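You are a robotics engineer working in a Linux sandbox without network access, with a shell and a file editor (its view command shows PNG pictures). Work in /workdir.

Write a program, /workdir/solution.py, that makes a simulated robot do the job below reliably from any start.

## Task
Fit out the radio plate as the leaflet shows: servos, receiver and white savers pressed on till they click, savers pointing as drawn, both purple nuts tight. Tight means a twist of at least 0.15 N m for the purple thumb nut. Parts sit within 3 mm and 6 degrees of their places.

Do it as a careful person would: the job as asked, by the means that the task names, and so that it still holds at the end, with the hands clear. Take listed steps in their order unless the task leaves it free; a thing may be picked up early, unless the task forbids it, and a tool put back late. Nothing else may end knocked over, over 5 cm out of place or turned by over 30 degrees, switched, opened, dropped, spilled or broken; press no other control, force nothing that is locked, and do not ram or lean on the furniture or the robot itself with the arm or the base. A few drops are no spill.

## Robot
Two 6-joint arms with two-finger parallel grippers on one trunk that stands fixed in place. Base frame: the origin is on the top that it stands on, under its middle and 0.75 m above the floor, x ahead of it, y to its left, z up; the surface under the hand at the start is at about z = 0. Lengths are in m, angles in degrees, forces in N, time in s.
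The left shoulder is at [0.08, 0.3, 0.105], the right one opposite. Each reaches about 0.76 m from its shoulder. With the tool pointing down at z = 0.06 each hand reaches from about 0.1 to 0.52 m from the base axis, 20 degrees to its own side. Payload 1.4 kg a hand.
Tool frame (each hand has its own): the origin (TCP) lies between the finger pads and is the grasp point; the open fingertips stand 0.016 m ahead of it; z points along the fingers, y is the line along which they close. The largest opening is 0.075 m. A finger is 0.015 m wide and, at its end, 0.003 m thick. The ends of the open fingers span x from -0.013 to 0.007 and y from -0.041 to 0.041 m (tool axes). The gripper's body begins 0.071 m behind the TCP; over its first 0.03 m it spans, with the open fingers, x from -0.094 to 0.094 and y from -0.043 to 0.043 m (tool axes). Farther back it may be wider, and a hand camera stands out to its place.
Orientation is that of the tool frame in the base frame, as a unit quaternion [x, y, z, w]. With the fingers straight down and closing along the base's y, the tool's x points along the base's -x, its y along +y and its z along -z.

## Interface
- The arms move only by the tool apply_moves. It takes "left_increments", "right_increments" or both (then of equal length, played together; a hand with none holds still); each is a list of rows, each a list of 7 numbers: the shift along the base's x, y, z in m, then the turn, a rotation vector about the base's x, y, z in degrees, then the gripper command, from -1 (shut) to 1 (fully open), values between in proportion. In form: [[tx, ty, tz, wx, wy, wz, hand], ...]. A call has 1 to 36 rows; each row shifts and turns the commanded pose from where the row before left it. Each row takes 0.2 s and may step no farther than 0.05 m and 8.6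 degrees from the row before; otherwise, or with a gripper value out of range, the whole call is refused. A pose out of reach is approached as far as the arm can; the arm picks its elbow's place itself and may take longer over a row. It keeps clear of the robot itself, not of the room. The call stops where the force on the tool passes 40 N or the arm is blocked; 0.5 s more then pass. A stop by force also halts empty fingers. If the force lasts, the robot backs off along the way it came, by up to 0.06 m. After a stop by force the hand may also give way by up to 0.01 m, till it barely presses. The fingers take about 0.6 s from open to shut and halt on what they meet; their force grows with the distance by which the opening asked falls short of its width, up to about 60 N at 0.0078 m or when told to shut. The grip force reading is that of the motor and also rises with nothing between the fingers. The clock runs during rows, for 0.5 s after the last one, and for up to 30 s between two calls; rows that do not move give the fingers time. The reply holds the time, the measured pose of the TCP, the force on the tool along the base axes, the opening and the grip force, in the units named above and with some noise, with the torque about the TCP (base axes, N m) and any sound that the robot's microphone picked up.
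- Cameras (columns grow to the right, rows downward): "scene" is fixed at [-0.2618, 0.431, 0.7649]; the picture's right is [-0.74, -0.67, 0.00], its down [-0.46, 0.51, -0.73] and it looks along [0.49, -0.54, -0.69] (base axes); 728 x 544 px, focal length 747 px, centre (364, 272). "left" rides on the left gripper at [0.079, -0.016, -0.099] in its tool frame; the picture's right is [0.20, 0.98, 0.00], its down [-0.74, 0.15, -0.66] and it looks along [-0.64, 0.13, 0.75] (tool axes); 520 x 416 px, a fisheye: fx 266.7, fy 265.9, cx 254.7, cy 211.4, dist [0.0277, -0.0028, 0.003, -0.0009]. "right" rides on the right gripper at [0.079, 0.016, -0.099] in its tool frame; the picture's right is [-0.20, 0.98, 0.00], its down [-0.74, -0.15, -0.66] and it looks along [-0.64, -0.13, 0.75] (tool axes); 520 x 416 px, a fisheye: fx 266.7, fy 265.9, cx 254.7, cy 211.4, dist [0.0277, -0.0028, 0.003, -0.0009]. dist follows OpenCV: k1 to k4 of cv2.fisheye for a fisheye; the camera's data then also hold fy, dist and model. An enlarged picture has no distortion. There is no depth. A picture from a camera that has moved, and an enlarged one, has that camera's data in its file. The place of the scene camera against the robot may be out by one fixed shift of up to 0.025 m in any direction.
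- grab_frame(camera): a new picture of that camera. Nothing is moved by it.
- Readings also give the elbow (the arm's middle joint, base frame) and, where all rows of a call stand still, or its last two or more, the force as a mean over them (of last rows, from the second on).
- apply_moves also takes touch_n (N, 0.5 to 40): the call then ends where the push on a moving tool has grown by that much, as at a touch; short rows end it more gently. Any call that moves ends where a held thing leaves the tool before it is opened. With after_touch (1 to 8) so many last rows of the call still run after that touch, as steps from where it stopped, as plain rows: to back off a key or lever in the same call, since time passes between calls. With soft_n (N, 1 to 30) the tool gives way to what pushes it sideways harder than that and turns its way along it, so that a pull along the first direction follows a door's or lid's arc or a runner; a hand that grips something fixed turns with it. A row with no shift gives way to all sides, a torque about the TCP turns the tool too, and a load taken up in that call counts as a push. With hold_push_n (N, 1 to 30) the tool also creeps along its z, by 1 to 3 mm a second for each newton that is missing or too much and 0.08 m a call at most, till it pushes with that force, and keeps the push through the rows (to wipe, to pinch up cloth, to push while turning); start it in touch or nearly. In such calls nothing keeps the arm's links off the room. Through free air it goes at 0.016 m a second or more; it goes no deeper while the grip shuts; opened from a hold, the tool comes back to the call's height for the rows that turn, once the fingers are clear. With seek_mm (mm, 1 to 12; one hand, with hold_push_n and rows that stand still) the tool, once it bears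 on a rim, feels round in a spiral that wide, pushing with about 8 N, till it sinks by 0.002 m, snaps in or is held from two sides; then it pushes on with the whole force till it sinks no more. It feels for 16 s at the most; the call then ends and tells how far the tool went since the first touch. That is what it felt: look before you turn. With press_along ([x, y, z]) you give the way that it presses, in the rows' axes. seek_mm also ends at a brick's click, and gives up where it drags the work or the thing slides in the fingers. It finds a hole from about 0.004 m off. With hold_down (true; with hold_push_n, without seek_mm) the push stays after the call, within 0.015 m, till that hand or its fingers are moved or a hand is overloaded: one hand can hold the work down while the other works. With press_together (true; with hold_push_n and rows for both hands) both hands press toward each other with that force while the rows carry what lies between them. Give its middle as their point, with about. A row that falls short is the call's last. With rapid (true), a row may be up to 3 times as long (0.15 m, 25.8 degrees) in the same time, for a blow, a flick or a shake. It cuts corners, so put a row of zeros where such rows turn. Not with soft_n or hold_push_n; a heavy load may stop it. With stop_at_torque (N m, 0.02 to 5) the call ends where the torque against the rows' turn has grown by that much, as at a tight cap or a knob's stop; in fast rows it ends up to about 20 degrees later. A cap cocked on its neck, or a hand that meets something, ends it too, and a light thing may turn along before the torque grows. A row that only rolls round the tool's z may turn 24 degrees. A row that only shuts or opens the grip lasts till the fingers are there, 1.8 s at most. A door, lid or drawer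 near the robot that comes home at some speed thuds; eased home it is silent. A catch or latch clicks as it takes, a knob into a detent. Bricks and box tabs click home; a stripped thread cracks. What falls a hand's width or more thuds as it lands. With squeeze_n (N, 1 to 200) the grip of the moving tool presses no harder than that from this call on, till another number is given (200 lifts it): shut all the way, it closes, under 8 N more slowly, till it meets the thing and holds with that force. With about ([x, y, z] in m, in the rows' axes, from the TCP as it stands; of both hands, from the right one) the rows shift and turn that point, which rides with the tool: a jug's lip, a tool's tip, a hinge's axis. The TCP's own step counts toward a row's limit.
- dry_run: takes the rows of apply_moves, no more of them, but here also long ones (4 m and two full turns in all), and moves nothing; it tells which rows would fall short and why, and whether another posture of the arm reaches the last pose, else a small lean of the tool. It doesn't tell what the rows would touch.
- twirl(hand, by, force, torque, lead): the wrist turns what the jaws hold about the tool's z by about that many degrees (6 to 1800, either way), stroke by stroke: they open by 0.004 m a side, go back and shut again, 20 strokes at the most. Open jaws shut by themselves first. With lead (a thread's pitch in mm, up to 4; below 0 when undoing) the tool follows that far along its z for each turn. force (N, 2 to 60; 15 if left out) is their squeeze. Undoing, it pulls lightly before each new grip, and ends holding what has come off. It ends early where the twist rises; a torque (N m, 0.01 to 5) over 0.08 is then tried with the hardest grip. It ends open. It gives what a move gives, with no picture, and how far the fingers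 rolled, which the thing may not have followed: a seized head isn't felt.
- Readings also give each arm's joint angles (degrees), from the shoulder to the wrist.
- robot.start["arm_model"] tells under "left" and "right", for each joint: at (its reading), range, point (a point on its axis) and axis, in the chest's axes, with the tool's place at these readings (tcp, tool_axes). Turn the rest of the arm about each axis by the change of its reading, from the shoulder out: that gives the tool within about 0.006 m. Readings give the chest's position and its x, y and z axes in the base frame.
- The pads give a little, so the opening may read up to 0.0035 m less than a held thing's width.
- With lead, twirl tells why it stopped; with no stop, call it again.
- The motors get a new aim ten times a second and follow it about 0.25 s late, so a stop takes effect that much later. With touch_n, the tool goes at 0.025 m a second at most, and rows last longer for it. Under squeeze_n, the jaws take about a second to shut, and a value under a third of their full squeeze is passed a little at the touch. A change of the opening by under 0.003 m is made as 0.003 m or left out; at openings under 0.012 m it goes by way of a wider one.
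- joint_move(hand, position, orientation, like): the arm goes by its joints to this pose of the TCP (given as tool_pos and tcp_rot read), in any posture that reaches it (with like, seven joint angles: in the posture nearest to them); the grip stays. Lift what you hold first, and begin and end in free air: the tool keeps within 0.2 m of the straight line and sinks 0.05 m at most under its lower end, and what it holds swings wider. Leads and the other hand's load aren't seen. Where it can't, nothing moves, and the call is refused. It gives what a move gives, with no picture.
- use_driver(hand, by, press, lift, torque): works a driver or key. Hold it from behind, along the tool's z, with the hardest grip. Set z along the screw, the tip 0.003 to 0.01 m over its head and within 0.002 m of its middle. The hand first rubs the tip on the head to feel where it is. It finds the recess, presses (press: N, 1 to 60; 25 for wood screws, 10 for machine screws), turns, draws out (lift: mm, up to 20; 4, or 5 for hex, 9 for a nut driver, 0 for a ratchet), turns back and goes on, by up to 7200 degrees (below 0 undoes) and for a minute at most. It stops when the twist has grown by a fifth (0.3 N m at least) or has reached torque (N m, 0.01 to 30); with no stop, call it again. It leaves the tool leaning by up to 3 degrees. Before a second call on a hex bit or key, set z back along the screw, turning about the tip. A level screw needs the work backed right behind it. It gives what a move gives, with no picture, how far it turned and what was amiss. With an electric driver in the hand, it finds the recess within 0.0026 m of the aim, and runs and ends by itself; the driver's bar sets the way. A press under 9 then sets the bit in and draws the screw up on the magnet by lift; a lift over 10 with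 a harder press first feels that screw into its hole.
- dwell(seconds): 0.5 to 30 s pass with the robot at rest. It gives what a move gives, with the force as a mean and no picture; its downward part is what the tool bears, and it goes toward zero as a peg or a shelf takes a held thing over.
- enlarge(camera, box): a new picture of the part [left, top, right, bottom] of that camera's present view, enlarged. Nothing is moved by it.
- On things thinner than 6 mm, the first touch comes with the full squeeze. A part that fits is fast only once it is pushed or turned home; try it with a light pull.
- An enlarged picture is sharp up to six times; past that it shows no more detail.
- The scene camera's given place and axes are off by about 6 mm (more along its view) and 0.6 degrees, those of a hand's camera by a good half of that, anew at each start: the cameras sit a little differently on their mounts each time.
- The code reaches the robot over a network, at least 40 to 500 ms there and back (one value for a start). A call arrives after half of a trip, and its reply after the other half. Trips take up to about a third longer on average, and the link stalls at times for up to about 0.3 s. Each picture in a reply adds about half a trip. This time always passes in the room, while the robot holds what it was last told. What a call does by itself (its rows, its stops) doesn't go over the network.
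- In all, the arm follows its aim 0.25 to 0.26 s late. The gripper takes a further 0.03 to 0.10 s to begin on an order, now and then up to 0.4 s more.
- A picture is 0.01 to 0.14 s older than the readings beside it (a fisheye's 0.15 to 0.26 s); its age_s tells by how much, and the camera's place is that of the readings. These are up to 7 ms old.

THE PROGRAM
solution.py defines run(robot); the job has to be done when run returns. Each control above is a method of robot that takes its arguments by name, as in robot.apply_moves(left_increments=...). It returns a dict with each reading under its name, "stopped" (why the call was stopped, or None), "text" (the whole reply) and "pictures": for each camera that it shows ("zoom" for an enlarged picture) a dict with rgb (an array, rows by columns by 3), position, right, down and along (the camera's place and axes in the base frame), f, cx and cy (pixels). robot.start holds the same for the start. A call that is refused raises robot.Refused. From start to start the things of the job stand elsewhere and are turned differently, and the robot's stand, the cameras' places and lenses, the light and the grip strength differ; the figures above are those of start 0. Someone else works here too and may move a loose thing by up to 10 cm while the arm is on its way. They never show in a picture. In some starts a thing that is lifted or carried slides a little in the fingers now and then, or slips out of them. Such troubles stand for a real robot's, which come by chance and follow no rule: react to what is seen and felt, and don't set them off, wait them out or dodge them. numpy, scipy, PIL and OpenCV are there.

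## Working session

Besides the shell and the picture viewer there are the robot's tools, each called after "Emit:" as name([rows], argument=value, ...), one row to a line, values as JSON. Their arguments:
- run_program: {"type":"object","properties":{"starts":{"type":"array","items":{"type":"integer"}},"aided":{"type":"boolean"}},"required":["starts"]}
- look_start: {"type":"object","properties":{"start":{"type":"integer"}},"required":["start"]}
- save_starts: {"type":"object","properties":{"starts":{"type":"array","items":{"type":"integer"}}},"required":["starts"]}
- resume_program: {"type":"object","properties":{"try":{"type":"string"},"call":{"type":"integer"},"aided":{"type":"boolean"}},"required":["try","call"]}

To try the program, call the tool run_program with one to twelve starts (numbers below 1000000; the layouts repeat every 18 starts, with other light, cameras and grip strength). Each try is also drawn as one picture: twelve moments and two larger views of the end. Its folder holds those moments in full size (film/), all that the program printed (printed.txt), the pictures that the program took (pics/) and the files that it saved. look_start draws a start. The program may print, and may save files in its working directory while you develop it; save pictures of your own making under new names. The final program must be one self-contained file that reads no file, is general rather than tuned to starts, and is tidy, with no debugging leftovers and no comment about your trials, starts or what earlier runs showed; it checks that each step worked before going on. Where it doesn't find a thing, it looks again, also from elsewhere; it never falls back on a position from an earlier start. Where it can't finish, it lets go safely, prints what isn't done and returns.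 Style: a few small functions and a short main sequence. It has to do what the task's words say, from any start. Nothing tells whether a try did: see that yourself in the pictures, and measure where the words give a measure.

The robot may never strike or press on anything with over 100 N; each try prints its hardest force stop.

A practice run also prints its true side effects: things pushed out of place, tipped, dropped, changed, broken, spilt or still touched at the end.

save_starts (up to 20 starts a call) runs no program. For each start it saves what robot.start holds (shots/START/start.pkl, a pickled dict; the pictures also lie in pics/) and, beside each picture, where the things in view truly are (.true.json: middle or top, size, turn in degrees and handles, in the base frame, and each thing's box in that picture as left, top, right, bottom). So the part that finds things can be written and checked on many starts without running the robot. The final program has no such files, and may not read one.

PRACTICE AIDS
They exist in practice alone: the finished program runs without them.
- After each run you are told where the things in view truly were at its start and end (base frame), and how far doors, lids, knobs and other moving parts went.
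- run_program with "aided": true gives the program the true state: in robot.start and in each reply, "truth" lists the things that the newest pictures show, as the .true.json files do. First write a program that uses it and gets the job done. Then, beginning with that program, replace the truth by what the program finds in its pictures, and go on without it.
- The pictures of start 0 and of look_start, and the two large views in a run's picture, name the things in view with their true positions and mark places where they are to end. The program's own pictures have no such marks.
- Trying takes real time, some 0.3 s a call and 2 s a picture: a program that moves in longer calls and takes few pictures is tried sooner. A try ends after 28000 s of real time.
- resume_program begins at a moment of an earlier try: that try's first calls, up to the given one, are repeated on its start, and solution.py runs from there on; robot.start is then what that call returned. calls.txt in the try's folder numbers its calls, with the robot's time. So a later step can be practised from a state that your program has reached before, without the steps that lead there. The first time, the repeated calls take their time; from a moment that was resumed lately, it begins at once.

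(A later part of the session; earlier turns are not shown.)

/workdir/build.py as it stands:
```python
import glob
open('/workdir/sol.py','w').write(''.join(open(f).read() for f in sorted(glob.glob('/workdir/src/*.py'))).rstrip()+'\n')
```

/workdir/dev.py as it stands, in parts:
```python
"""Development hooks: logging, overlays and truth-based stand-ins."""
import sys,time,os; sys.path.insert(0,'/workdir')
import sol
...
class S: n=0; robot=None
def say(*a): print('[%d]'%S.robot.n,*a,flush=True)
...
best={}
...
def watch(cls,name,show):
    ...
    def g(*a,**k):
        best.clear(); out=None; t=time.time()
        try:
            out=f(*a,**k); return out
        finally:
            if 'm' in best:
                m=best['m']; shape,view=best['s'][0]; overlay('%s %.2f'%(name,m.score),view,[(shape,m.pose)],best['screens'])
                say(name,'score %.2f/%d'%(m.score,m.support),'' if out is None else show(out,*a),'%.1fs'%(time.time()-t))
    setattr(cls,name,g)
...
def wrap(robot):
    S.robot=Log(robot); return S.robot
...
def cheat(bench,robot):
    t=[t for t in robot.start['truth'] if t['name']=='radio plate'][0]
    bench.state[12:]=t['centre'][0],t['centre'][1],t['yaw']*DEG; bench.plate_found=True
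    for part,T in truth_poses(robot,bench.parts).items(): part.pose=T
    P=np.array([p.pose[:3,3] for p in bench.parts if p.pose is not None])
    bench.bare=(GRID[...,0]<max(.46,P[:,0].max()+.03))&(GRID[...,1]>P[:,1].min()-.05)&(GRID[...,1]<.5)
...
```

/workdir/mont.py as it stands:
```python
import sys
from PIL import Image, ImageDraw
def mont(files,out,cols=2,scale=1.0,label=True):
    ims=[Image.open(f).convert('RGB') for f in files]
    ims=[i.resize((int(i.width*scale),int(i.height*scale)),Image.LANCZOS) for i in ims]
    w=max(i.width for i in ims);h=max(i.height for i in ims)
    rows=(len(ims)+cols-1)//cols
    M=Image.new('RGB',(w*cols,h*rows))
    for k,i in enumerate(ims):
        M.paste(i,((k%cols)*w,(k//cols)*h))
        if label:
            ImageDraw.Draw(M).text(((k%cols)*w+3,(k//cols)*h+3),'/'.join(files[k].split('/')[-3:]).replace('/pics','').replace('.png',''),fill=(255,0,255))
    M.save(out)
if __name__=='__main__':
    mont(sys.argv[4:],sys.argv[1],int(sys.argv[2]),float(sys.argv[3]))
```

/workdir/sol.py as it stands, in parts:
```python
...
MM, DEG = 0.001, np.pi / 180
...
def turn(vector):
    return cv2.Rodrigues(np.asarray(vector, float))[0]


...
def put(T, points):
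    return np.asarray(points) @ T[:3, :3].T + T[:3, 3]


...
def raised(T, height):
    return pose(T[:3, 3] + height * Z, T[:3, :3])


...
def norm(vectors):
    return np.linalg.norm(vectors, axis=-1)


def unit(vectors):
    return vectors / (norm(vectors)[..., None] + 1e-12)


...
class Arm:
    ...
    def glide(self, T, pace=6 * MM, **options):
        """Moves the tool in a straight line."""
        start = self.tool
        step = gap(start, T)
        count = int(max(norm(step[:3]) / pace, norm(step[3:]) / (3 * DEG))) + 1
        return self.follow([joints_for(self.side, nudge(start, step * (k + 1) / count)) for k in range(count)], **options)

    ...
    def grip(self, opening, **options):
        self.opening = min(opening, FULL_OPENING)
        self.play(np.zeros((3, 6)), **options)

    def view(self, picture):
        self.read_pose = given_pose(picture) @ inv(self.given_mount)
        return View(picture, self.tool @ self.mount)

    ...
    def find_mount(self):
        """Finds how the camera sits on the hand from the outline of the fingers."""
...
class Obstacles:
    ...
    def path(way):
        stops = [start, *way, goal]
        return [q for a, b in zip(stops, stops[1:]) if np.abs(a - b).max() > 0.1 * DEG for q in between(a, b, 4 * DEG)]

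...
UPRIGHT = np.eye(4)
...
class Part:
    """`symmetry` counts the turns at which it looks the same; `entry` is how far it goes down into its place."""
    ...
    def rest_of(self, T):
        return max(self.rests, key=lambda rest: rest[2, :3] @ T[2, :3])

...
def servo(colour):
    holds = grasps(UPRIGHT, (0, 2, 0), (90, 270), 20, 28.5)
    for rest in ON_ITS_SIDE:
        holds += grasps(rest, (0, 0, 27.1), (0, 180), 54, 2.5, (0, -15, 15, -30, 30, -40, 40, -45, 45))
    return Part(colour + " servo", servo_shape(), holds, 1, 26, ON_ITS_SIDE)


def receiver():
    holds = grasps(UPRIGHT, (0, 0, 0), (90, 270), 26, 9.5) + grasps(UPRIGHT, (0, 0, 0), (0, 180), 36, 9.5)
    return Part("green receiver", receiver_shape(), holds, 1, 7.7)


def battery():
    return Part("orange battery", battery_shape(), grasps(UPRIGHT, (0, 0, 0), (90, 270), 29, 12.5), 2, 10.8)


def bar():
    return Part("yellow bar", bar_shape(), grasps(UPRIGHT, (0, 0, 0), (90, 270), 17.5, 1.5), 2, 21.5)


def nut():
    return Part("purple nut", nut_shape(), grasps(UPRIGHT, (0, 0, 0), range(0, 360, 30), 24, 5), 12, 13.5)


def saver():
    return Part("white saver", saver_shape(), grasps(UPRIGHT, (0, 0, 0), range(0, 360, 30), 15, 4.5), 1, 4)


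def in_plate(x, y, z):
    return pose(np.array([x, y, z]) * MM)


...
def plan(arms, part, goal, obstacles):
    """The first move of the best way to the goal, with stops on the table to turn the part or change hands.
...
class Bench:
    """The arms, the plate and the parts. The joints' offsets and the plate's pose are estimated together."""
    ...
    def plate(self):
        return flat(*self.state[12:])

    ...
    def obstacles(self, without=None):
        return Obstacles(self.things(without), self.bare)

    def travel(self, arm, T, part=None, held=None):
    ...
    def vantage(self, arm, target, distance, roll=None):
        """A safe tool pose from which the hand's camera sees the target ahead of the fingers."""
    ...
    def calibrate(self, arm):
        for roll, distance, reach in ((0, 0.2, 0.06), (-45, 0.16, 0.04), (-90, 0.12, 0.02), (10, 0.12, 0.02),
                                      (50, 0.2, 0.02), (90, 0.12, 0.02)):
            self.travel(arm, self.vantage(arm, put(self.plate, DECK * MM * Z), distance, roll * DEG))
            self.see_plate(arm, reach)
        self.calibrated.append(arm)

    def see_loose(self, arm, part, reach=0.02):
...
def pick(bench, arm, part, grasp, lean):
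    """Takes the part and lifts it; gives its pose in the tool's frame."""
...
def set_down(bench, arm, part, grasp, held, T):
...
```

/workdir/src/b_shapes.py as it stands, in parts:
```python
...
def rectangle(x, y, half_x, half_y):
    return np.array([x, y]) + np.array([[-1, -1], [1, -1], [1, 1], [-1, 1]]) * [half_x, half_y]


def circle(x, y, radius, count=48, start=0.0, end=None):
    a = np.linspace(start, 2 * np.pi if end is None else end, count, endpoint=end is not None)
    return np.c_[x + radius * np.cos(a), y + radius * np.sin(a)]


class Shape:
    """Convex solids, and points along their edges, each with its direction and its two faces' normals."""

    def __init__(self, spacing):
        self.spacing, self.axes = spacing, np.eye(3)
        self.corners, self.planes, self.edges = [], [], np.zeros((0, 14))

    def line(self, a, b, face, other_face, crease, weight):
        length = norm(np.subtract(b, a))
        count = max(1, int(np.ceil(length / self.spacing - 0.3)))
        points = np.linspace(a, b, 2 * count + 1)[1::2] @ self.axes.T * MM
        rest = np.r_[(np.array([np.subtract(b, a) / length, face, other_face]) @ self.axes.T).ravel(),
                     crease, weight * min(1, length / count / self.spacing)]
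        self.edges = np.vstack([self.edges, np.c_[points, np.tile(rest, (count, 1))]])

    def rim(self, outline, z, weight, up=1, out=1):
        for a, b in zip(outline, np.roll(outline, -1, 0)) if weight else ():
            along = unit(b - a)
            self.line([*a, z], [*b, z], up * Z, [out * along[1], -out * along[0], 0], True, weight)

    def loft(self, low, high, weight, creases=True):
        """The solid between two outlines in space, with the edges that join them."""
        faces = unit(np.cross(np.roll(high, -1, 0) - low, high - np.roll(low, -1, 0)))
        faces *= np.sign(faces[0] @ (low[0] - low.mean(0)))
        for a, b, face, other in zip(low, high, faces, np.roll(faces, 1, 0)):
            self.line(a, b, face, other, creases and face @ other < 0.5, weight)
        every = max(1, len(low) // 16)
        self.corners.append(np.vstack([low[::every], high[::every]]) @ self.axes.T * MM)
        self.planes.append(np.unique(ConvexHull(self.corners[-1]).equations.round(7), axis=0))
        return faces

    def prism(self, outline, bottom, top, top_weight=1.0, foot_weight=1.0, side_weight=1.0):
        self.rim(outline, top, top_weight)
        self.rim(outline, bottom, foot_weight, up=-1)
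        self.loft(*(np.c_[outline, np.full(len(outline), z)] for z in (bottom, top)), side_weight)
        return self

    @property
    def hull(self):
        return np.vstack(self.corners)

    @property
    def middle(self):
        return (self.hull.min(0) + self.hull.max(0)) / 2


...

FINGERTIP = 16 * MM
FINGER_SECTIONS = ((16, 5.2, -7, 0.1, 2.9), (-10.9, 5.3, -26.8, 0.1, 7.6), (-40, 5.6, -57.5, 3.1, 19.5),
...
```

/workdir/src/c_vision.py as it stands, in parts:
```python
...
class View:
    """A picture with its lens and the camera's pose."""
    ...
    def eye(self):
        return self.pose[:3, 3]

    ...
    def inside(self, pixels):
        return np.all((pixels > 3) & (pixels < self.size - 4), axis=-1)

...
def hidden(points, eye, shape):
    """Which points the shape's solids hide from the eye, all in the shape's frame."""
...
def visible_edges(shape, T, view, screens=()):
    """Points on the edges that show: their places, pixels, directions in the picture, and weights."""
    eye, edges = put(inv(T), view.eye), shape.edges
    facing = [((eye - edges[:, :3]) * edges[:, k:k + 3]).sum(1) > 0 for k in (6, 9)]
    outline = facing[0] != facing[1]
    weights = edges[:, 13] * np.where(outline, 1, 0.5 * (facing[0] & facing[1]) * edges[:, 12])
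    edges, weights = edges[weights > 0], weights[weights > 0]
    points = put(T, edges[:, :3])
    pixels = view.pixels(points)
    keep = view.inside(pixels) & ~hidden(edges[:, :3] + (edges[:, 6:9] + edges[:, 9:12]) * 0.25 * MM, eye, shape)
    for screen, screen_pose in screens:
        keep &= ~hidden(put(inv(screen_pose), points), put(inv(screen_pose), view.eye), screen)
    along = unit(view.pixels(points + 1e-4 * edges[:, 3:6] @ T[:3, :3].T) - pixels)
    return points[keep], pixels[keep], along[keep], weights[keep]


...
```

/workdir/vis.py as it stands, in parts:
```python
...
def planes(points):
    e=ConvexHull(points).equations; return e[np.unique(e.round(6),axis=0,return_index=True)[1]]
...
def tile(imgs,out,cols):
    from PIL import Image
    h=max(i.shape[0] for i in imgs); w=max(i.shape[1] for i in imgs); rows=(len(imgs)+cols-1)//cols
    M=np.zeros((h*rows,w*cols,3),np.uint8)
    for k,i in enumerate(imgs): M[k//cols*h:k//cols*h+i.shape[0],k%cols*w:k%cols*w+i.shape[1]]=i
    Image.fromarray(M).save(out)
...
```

View /workdir/tmp/a.png

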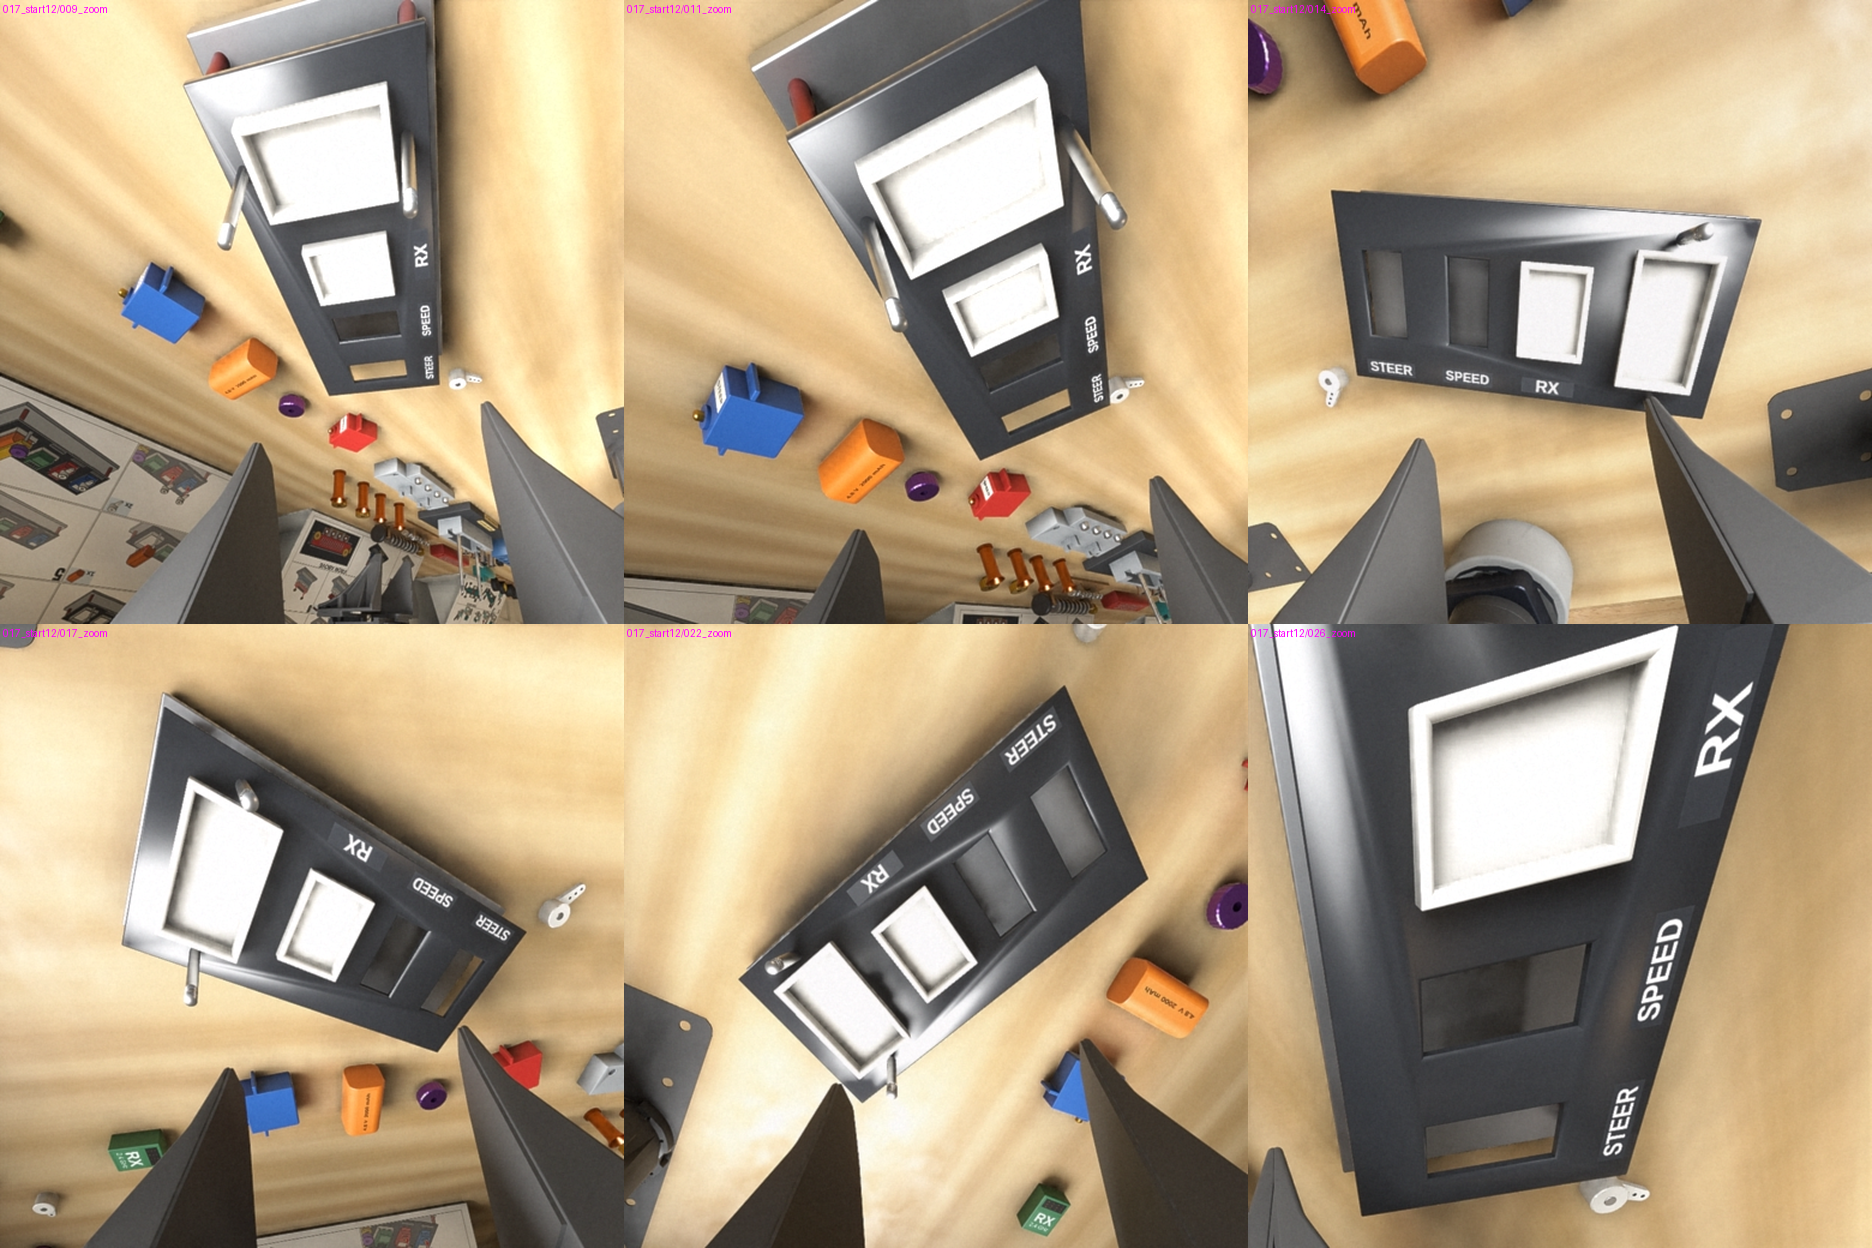

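```bash
cd /workdir; python3 - <<'E'
import re
s=open('src/b_shapes.py').read()
a=s.index('class Shape:'); b=s.index('FINGERTIP =')
new='''class Shape:
    """Convex solids, and points along their edges, each with its direction, its two faces and its rounding."""

    def __init__(self, spacing):
        self.spacing, self.axes = spacing, np.eye(3)
        self.corners, self.planes, self.edges = [], [], np.zeros((0, 15))

    def line(self, a, b, face, other_face, crease, weight, radius=0.0):
        length = norm(np.subtract(b, a))
        count = max(1, int(np.ceil(length / self.spacing - 0.3)))
        points = np.linspace(a, b, 2 * count + 1)[1::2] @ self.axes.T * MM
        rest = np.r_[(np.array([np.subtract(b, a) / length, face, other_face]) @ self.axes.T).ravel(),
                     crease / (1 + 3 * abs(radius)), weight * min(1, length / count / self.spacing), radius * MM]
        self.edges = np.vstack([self.edges, np.c_[points, np.tile(rest, (count, 1))]])

    def rim(self, outline, z, weight, up=1, out=1, radius=0.0):
        for a, b in zip(outline, np.roll(outline, -1, 0)) if weight else ():
            along = unit(b - a)
            self.line([*a, z], [*b, z], up * Z, [out * along[1], -out * along[0], 0], True, weight, radius)
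        return self

    def loft(self, low, high, weight, creases=True, radius=0.0):
        """The solid between two outlines in space, with the edges that join them."""
        faces = unit(np.cross(np.roll(high, -1, 0) - low, high - np.roll(low, -1, 0)))
        faces *= np.sign(faces[0] @ (low[0] - low.mean(0)))
        for a, b, face, other in zip(low, high, faces, np.roll(faces, 1, 0)):
            self.line(a, b, face, other, creases and face @ other < 0.5, weight, radius)
        every = max(1, len(low) // 16)
        self.corners.append(np.vstack([low[::every], high[::every]]) @ self.axes.T * MM)
        self.planes.append(np.unique(ConvexHull(self.corners[-1]).equations.round(7), axis=0))
        return faces

    def prism(self, outline, bottom, top, weights=(1, 1, 1), radius=0.0):
        """The weights are those of the top, foot and side edges."""
        self.rim(outline, top, weights[0], radius=radius).rim(outline, bottom, weights[1], up=-1, radius=radius)
        self.loft(*(np.c_[outline, np.full(len(outline), z)] for z in (bottom, top)), weights[2], radius=radius)
        return self

    @property
    def hull(self):
        return np.vstack(self.corners)

    @property
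    def middle(self):
        return (self.hull.min(0) + self.hull.max(0)) / 2


DECK, STUD_TOP = 42.0, 90.0


def plate_shape():
    shape = Shape(2.5).prism(rectangle(0, 0, 100, 48), 0, 10, (0.5, 0.3, 0.3), 0.5)
    shape.prism(rectangle(0, 0, 96, 44), DECK - 2, DECK, (1, 0, 0))
    for x in (-74, -30):
        shape.rim(rectangle(x, 0, 10.3, 20.35), DECK, 0.7, out=-1)
    for x, half_x, half_y, top in ((14, 16.4, 21.45, 49.7), (66, 18.1, 29.6, 52.8)):
        shape.prism(rectangle(x, 0, half_x, half_y), DECK, top, (1.5, 1.5, 1.5))
        shape.rim(rectangle(x, 0, half_x - 2.9, half_y - 2.9), top, 0.5, out=-1)
    for y in (-35, 35):
        shape.prism(circle(66, y, 2.5, 24), DECK, STUD_TOP, (0, 0, 1))
    return shape


def servo_shape():
    shape = Shape(1.0).prism(rectangle(0, 0, 10, 20), 0, 38, radius=0.8)
    for y in (-23, 23):
        shape.prism(rectangle(0, y, 10, 4), 26, 28.5, radius=0.6)
    shape.prism(circle(0, -10, 6.7), 38, 40, (0.7, 0, 0.7))
    shape.prism(circle(0, -10, 2.8, 24), 40, 44, (2, 1, 2), 0.6)
    return shape.rim(rectangle(0, 10.65, 9.9, 6.25), 38, 1.5)


def receiver_shape():
    shape = Shape(1.0).prism(rectangle(0, 0, 13, 18), 0, 17, radius=1.0)
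    return shape.rim(rectangle(0, 10.9, 10.2, 4.2), 17, 2)


def battery_shape():
    shape = Shape(1.2)
    shape.axes = turn(np.pi / 2 * X)
    corners = [circle(x, z, 7, 8, k * np.pi / 2, (k + 1) * np.pi / 2)
               for k, (x, z) in enumerate(np.roll(rectangle(0, 14.5, 7.5, 7.5), 2, 0))]
    return shape.prism(np.vstack(corners), -26, 26, radius=0.3)


def bar_shape():
    shape = Shape(1.2).prism(rectangle(0, 0, 9, 44), 0, 8, radius=0.8)
    for y in (-35, 35):
        shape.rim(circle(0, y, 2.75, 24), 8, 3, out=-1).rim(circle(0, y, 2.75, 24), 0, 3, up=-1, out=-1)
    return shape


def nut_shape():
    shape = Shape(0.8).prism(circle(0, 0, 12), 5, 15, radius=0.3).prism(circle(0, 0, 6.5), 0, 5, (0, 1, 1))
    return shape.rim(circle(0, 0, 2.65, 24), 15, 3, out=-1).rim(circle(0, 0, 2.65, 24), 0, 3, up=-1, out=-1)


def saver_shape():
    shape = Shape(0.7).prism(circle(0, 0, 7.5), 0, 12)
    shape.prism(np.vstack([circle(0, -20.85, 3, 9, np.pi, 2 * np.pi), [[4.5, -5], [-4.5, -5]]]), 0, 3.45)
    for y in (-12.9, -16.9, -20.85):
        shape.rim(circle(0, y, 0.85, 8), 3.45, 2, out=-1)
    return shape.rim(circle(0, 0, 2.3, 24), 12, 2, out=-1)


'''
open('src/b_shapes.py','w').write(s[:a]+new+s[b:])
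s=open('src/c_vision.py').read()
old=s[s.index('    edges, weights = edges[weights > 0]'):s.index('    for screen, screen_pose in screens:')]
new='''    edges, outline, weights = edges[weights > 0], outline[weights > 0, None], weights[weights > 0]
    outward = (edges[:, 6:9] + edges[:, 9:12]) / (1 + (edges[:, 6:9] * edges[:, 9:12]).sum(1))[:, None]
    grazing = np.cross(edges[:, 3:6], eye - edges[:, :3])
    bulge = unit(np.where(outline, grazing * np.sign((grazing * outward).sum(1))[:, None], outward))
    points = put(T, edges[:, :3] + edges[:, 14:] * (bulge - outward))
    pixels = view.pixels(points)
    keep = view.inside(pixels) & ~hidden(edges[:, :3] + outward * 0.25 * MM, eye, shape)
'''
open('src/c_vision.py','w').write(s.replace(old,new))
s=open('dev.py').read()
s=s.replace("""                say(name,'score""","""                if name!='find_mount':
                    with open('fits.pkl','ab') as f_: pickle.dump(dict(n=S.robot.n,what=name,shape=getattr(shape,'tag','plate'),pic=S.pic,cam=view.pose,pose=m.pose,score=m.score,screens=best['screens'],plate=a[0].plate,tool=a[1].tool),f_)
                say(name,'score""").replace("import sys,time,os;","import sys,time,os,pickle;")
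s+='''_View=View.__init__
def V(self,picture,cam):
    _View(self,picture,cam); S.pic=picture
View.__init__=V
_Part=Part.__init__
def P_(self,name,shape,*a,**k):
    _Part(self,name,shape,*a,**k); shape.tag=name.split()[1]
Part.__init__=P_
'''
open('dev.py','w').write(s)
E
python3 build.py; python3 -c "import dev"
cat > solution.py <<'E'
import sys; sys.path.insert(0,'/workdir')
from dev import *
def run(robot):
    robot=wrap(robot)
    parts=[servo('blue'),servo('red'),receiver(),battery(),bar(),nut(),nut(),saver(),saver()]
    bench=Bench(robot,parts); cheat(bench,robot); arm=bench.arms[0]
    arm.find_mount(); bench.calibrate(arm)
    print(robot.dry_run(right_increments=[[0,0,0.01,0,0,0,1]])['text'])
    for part in parts:
        if part.pose is None: continue
        for roll,d in ((-60,.10),(30,.10)):
            try:
                bench.travel(arm,bench.vantage(arm,put(part.pose,part.shape.middle),d,roll*DEG)); part.pose=bench.see_loose(arm,part)
            except Setback as e: say(part.name,e)
        try:
            _,grasp,lean,stop=plan([arm],part,part.pose if part.rest_of(part.pose) is UPRIGHT else bench.plate@in_plate(-74,0,16),bench.obstacles(part))
            held=pick(bench,arm,part,grasp,lean); say('WIDTH',part.name,arm.width)
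            set_down(bench,arm,part,grasp,held,part.pose if stop is None else stop)
            if stop is not None:
                _,grasp,lean,stop=plan([arm],part,part.pose,bench.obstacles(part)); held=pick(bench,arm,part,grasp,lean); set_down(bench,arm,part,grasp,held,part.pose)
        except Setback as e: say(part.name,e); arm.grip(.05); arm.glide(raised(arm.tool,.03))
E
```

```text
(no output)
```

Emit:
run_program(starts=[12,7], aided=true)

```text
start 12: the program ran to its end; ended at 373 s after 179 calls; force stops 1, the hardest at 40 N; side effects: radio red servo is still touched; picture: runs/018_start12/film.png
truly, at the start (base frame, m): radio plate middle [0.187, -0.089, 0.045], turned -114.0 degrees; orange battery pack middle [0.329, -0.06, 0.015], turned 92.0 degrees; yellow battery bar middle [0.343, -0.348, 0.004], turned -99.0 degrees; blue servo middle [0.325, -0.135, 0.01], turned 28.0 degrees; white servo saver middle [0.42, -0.322, 0.006], turned 78.0 degrees; red servo middle [0.32, 0.078, 0.01], turned 41.0 degrees; white servo saver middle [0.182, 0.067, 0.006], turned -138.0 degrees; green receiver middle [0.36, -0.235, 0.009], turned 0.0 degrees; purple thumb nut middle [0.338, 0.006, 0.008], turned 51.0 degrees; purple thumb nut middle [0.489, -0.354, 0.008], turned 131.0 degrees; intake trumpet middle [0.409, 0.273, 0.021], turned -90.0 degrees; intake trumpet middle [0.405, 0.325, 0.021], turned -90.0 degrees; intake trumpet middle [0.405, 0.221, 0.021], turned -90.0 degrees; brass thumb nut middle [0.47, 0.31, 0.008], turned -90.0 degrees; cylinder head middle [0.324, 0.25, 0.017], turned -90.0 degrees; brass thumb nut middle [0.47, 0.245, 0.008], turned -90.0 degrees
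truly, at the end (base frame, m): radio plate middle [0.187, -0.089, 0.045], turned -114.0 degrees; orange battery pack middle [0.329, -0.061, 0.015], turned 98.0 degrees; yellow battery bar middle [0.343, -0.348, 0.004], turned -99.0 degrees; blue servo middle [0.29, -0.164, 0.022], turned -60.0 degrees; red servo middle [0.191, 0.055, 0.037], turned 24.0 degrees; white servo saver middle [0.181, 0.069, 0.006], turned -139.0 degrees; green receiver middle [0.364, -0.236, 0.009], turned 0.0 degrees; purple thumb nut middle [0.338, 0.006, 0.008], turned 51.0 degrees; purple thumb nut middle [0.49, -0.355, 0.008], turned 131.0 degrees; intake trumpet middle [0.409, 0.273, 0.021], turned -90.0 degrees; intake trumpet middle [0.405, 0.325, 0.021], turned -90.0 degrees; intake trumpet middle [0.405, 0.221, 0.021], turned -90.0 degrees; brass thumb nut middle [0.47, 0.31, 0.008], turned -90.0 degrees; cylinder head middle [0.324, 0.25, 0.017], turned -90.0 degrees; brass thumb nut middle [0.47, 0.245, 0.008], turned -90.0 degrees; intake trumpet middle [0.409, 0.169, 0.021], turned -90.0 degrees
  -0.3  2.9 -0.5] 1.3s
[34] WIDTH blue servo 0.0529
[37] see_held score 0.64/393 [ 0.8  0.1 -0.7  0.   0.8 -0.1] 0.9s
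[43] see_loose score 0.67/402 [ 2.8 -2.4 -1.8  0.   0.   1.1] 1.0s
[51] see_held score 0.58/269 [-0.5  0.2  0.8 -0.7 -0.2 -0.4] 1.1s
[53] see_held score 0.58/270 [-0.  -0.   0.1 -0.  -0.   0.1] 1.0s
[59] see_loose score 0.63/399 [ 8.9  3.9 -0.5 -0.   0.  -0.3] 1.2s
[61] see_loose score 0.63/387 [ 2.3 -2.9  1.6  0.  -0.  -0.9] 0.9s
[63] see_loose score 0.65/412 [-1.1  1.5  1.9 -0.   0.  -0.2] 1.4s
[73] see_held score 0.30/379  1.2s
[73] red servo it is not in the fingers as it should be
[77] see_loose score 0.56/248 [ 8.8 -3.1 -0.5  0.   0.   0.9] 0.9s
[79] see_loose score 0.80/254 [ 2.6 -1.2 -1.5  0.   0.  -1.1] 1.1s
[81] see_loose score 0.58/254 [-3.   1.4 -1.1  0.   0.   1. ] 0.9s
[89]   >> apply_moves stopped in row 6 (right hand): the force on the tool passed its limit at 40 N (the readings are from after the stop); the commanded pose is now the measured one
[93] green receiver the grasp missed
[98] see_loose score 0.61/184 [ 8.8  0.3 -0.7  0.   0.   8. ] 1.4s
[100] see_loose score 0.67/181 [ 1.4 -5.1 -1.1  0.   0.  -1.7] 1.5s
[102] see_loose score 0.49/180 [-0.9  1.4 -0.8  0.   0.  -0.5] 2.1s
[111]   >> apply_moves stopped in row 7 (right hand): the arm was blocked; the commanded pose is now the measured one
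[114] orange battery the grasp missed
[118] see_loose score 0.80/266 [ 8.6 -3.3 -0.8  0.   0.   0.7] 0.9s
[121] see_loose score 0.63/265 [-2.8 -0.1 -0.6  0.   0.  -0.1] 0.8s
[123] see_loose score 0.40/267  0.9s
[123] yellow bar it is not where it was
[127] see_loose score 0.56/177 [ 8.5  2.2  4.3  0.   0.  -0.4] 1.0s
[129] see_loose score 0.55/177 [-0.1 -1.9 -0.5  0.   0.   9.3] 0.8s
[132] see_loose score 0.42/177  0.8s
[132] purple nut it is not where it was
[136] see_loose score 0.61/177 [ 7.  -4.4  4.6  0.   0.   0.3] 0.9s
[139] see_loose score 0.65/177 [-0.5  2.6 -1.9  0.   0.   7.1] 0.8s
[141] see_loose score 0.45/177 [-2.8 -1.6  0.3  0.   0.  -0.2] 0.8s
[151] purple nut the grasp missed
[155] see_loose score 0.63/250 [ 8.8 -1.7 -0.8  0.   0.   0.8] 0.8s
[157] see_loose score 0.66/244 [-1.2 -1.7  0.3  0.   0.  -0.7] 1.0s
[159] see_loose score 0.33/242  0.9s
[159] white saver it is not where it was
[163] see_loose score 0.58/247 [8.7 4.4 3.8 0.  0.  0.9] 0.8s
[165] see_loose score 0.73/240 [ 0.3 -3.9 -0.4  0.   0.  -1.3] 0.9s
[167] see_loose score 0.66/245 [-1.9  0.9 -0.3  0.   0.   0.7] 1.2s
[177] white saver the grasp missed

start 7: the program ran to its end; ended at 428 s after 172 calls; force stops 0; side effects: none; picture: runs/018_start7/film.png
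truly, at the start (base frame, m): radio plate middle [0.25, -0.103, 0.045], turned -140.0 degrees; orange battery pack middle [0.373, -0.255, 0.015], turned -46.0 degrees; yellow battery bar middle [0.201, -0.351, 0.004], turned -103.0 degrees; blue servo middle [0.453, -0.249, 0.01], turned 63.0 degrees; white servo saver middle [0.39, -0.089, 0.006], turned -15.0 degrees; red servo middle [0.37, 0.071, 0.01], turned -157.0 degrees; white servo saver middle [0.305, 0.069, 0.006], turned -76.0 degrees; green receiver middle [0.464, -0.072, 0.009], turned 169.0 degrees; purple thumb nut middle [0.232, -0.284, 0.008], turned -56.0 degrees; purple thumb nut middle [0.432, 0.002, 0.008], turned -25.0 degrees; intake trumpet middle [0.409, 0.273, 0.021], turned -90.0 degrees; intake trumpet middle [0.405, 0.325, 0.021], turned -90.0 degrees; intake trumpet middle [0.405, 0.221, 0.021], turned -90.0 degrees; brass thumb nut middle [0.47, 0.31, 0.008], turned -90.0 degrees; cylinder head middle [0.324, 0.25, 0.017], turned -90.0 degrees; brass thumb nut middle [0.47, 0.245, 0.008], turned -90.0 degrees
truly, at the end (base frame, m): radio plate middle [0.25, -0.103, 0.045], turned -140.0 degrees; orange battery pack middle [0.373, -0.255, 0.015], turned -46.0 degrees; yellow battery bar middle [0.201, -0.351, 0.004], turned -103.0 degrees; blue servo middle [0.453, -0.249, 0.01], turned 63.0 degrees; white servo saver middle [0.391, -0.086, 0.006], turned -15.0 degrees; red servo middle [0.152, 0.057, 0.01], turned -84.0 degrees; white servo saver middle [0.307, 0.07, 0.006], turned -65.0 degrees; green receiver middle [0.469, -0.071, 0.009], turned 167.0 degrees; purple thumb nut middle [0.232, -0.284, 0.008], turned -56.0 degrees; purple thumb nut middle [0.432, 0.002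, 0.008], turned -25.0 degrees; intake trumpet middle [0.409, 0.273, 0.021], turned -90.0 degrees; intake trumpet middle [0.405, 0.325, 0.021], turned -90.0 degrees; intake trumpet middle [0.405, 0.221, 0.021], turned -90.0 degrees; intake trumpet middle [0.409, 0.169, 0.021], turned -90.0 degrees; brass thumb nut middle [0.47, 0.31, 0.008], turned -90.0 degrees; cylinder head middle [0.324, 0.25, 0.017], turned -90.0 degrees
] see_loose score 0.61/177 [ 7.4 -0.2  3.1  0.   0.  -4. ] 1.6s
[113] see_loose score 0.64/177 [ 0.3 -0.8  2.9  0.   0.   0.4] 1.2s
[116] see_loose score 0.54/177 [ 2.3 -0.8 -0.6  0.   0.  -9.9] 1.0s
[119]   >> apply_moves right hand out of reach, approached as far as the arm can: row 1 (row 1: joint 4 at its end (1 is at the shoulder); short by 0.005 m and 0.0 degrees)
[120]   >> apply_moves right hand out of reach, approached as far as the arm can: row 1 (row 1: joint 4 at its end (1 is at the shoulder); short by 0.01 m and 0.0 degrees)
[121]   >> apply_moves right hand out of reach, approached as far as the arm can: row 1 (row 1: joint 4 at its end (1 is at the shoulder); short by 0.009 m and 0.0 degrees)
[122]   >> apply_moves right hand out of reach, approached as far as the arm can: row 1 (row 1: joint 4 at its end (1 is at the shoulder); short by 0.011 m and 0.0 degrees)
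[123]   >> apply_moves right hand out of reach, approached as far as the arm can: row 1 (row 1: joint 4 at its end (1 is at the shoulder); short by 0.013 m and 1.0 degrees)
[124]   >> apply_moves right hand out of reach, approached as far as the arm can: row 1 (row 1: joint 4 at its end (1 is at the shoulder); short by 0.018 m and 1.0 degrees)
[125]   >> apply_moves right hand out of reach, approached as far as the arm can: row 1 (row 1: joint 4 at its end (1 is at the shoulder); short by 0.02 m and 1.0 degrees)
[126]   >> apply_moves right hand out of reach, approached as far as the arm can: row 1 (row 1: joint 4 at its end (1 is at the shoulder); short by 0.019 m and 1.0 degrees)
[127]   >> apply_moves right hand out of reach, approached as far as the arm can: row 1 (row 1: joint 4 at its end (1 is at the shoulder); short by 0.028 m and 2.0 degrees)
[128] purple nut the grasp missed
[130]   >> apply_moves right hand out of reach, approached as far as the arm can: row 1 (row 1: joint 4 at its end (1 is at the shoulder); short by 0.025 m and 1.0 degrees)
[132] see_loose score 0.66/243 [10.9 -1.3 -0.4  0.   0.   0.9] 1.0s
[134] see_loose score 0.57/250 [-1.5  0.7  0.6  0.   0.  -0.2] 1.2s
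[136] see_loose score 0.48/194 [-0.1 -0.1 -1.2  0.   0.  -0.8] 1.1s
[148] white saver the grasp missed
[153] see_loose score 0.59/242 [ 6.4  2.8  1.9  0.   0.  -1. ] 0.9s
[155] see_loose score 0.64/246 [ 2.9 -0.7 -0.7  0.   0.   1. ] 1.0s
[157] see_loose score 0.59/242 [-1.8 -3.5 -0.9  0.   0.   0.6] 1.1s
[170] see_held score 0.38/186  1.1s
[170] white saver it is not in the fingers as it should be
```

```bash
cd /workdir; head -12 runs/018_start12/printed.txt | cut -c1-400 | tail -5; head -60 runs/018_start7/printed.txt | tail -48| cut -c1-200;  python3 mont.py tmp/a.png 5 0.75 $(ls runs/018_start12/ov/*.jpg | tail -n +13 | head -25)
```

```text
every row is in reach
[21] see_loose score 0.66/388 [10.2  0.9 -1.2  0.   0.  -0.1] 1.1s
[23] see_loose score 0.72/358 [-1.4 -2.7 -1.1 -0.   0.  -0.7] 1.0s
[25] see_loose score 0.62/412 [-0.3  3.9  1.7  0.  -0.  -0.3] 1.6s
[34] see_held score 0.55/394 [ 0.3 -0.4  3.  -0.3  2.9 -0.5] 1.3s
[30] see_loose score 0.76/319 [ 2.7 -3.8 -0.4  0.  -0.  -0. ] 1.3s
[32] see_loose score 0.75/292 [-4.   1.5 -0.3 -0.  -0.   0.6] 1.3s
[44] see_held score 0.65/246 [ 0.2 -0.   0.4 -0.1 -0.2  0.2] 1.3s
[44] WIDTH red servo 0.0529
[46] see_held score 0.60/246 [ 0.3  0.  -0.9  0.1  0.9  0. ] 1.5s
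[50] red servo no way to take it to its place
[54] see_loose score 0.72/254 [11.2  0.6 -1.   0.   0.  -0.4] 1.1s
[57] see_loose score 0.59/254 [ 0.1 -1.2 -0.2  0.   0.   0.4] 1.1s
[57] green receiver no way to take it to its place
[61] see_loose score 0.76/180 [12.1 -1.1 -3.5  0.   0.   0.5] 1.3s
[63] see_loose score 0.79/184 [-1.1 -0.8  0.5  0.   0.  -0.3] 1.2s
[65] see_loose score 0.81/184 [0.  2.  0.3 0.  0.  0.6] 1.3s
[76] see_held score 0.74/127 [ 0.9  0.2 -1.2 -0.5  1.  -0.2] 1.5s
[76] WIDTH orange battery 0.0282
[78] see_held score 0.74/127 [ 0.   0.1 -0.1 -0.1 -0.  -0.1] 1.3s
[84] see_loose score 0.38/268  1.6s
[84] yellow bar it is not where it was
[85]   >> apply_moves right hand out of reach, approached as far as the arm can: row 30 (row 30: the arm would meet the robot's body; short by 0.01 m and 1.0 degrees)
[86] see_loose score 0.04/268  2.6s
[86] yellow bar it is not where it was
[86] yellow bar no way to take it to its place
[90] see_loose score 0.53/177 [ 8.2 -2.7  4.5  0.   0.  -1.6] 1.6s
[93] see_loose score 0.61/177 [ 1.2  0.1 -1.1  0.   0.  -0.5] 1.6s
[95] see_loose score 0.54/177 [-1.5 -0.6  0.1  0.   0.   7.5] 1.5s
[107] purple nut the grasp missed
[111] see_loose score 0.61/177 [ 7.4 -0.2  3.1  0.   0.  -4. ] 1.6s
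[113] see_loose score 0.64/177 [ 0.3 -0.8  2.9  0.   0.   0.4] 1.2s
[116] see_loose score 0.54/177 [ 2.3 -0.8 -0.6  0.   0.  -9.9] 1.0s
[119]   >> apply_moves right hand out of reach, approached as far as the arm can: row 1 (row 1: joint 4 at its end (1 is at the shoulder); short by 0.005 m and 0.0 degrees)
[120]   >> apply_moves right hand out of reach, approached as far as the arm can: row 1 (row 1: joint 4 at its end (1 is at the shoulder); short by 0.01 m and 0.0 degrees)
[121]   >> apply_moves right hand out of reach, approached as far as the arm can: row 1 (row 1: joint 4 at its end (1 is at the shoulder); short by 0.009 m and 0.0 degrees)
[122]   >> apply_moves right hand out of reach, approached as far as the arm can: row 1 (row 1: joint 4 at its end (1 is at the shoulder); short by 0.011 m and 0.0 degrees)
[123]   >> apply_moves right hand out of reach, approached as far as the arm can: row 1 (row 1: joint 4 at its end (1 is at the shoulder); short by 0.013 m and 1.0 degrees)
[124]   >> apply_moves right hand out of reach, approached as far as the arm can: row 1 (row 1: joint 4 at its end (1 is at the shoulder); short by 0.018 m and 1.0 degrees)
[125]   >> apply_moves right hand out of reach, approached as far as the arm can: row 1 (row 1: joint 4 at its end (1 is at the shoulder); short by 0.02 m and 1.0 degrees)
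[126]   >> apply_moves right hand out of reach, approached as far as the arm can: row 1 (row 1: joint 4 at its end (1 is at the shoulder); short by 0.019 m and 1.0 degrees)
[127]   >> apply_moves right hand out of reach, approached as far as the arm can: row 1 (row 1: joint 4 at its end (1 is at the shoulder); short by 0.028 m and 2.0 degrees)
[128] purple nut the grasp missed
[130]   >> apply_moves right hand out of reach, approached as far as the arm can: row 1 (row 1: joint 4 at its end (1 is at the shoulder); short by 0.025 m and 1.0 degrees)
[132] see_loose score 0.66/243 [10.9 -1.3 -0.4  0.   0.   0.9] 1.0s
[134] see_loose score 0.57/250 [-1.5  0.7  0.6  0.   0.  -0.2] 1.2s
[136] see_loose score 0.48/194 [-0.1 -0.1 -1.2  0.   0.  -0.8] 1.1s
[148] white saver the grasp missed
[153] see_loose score 0.59/242 [ 6.4  2.8  1.9  0.   0.  -1. ] 0.9s
[155] see_loose score 0.64/246 [ 2.9 -0.7 -0.7  0.   0.   1. ] 1.0s
[157] see_loose score 0.59/242 [-1.8 -3.5 -0.9  0.   0.   0.6] 1.1s
[170] see_held score 0.38/186  1.1s
[170] white saver it is not in the fingers as it should be
```

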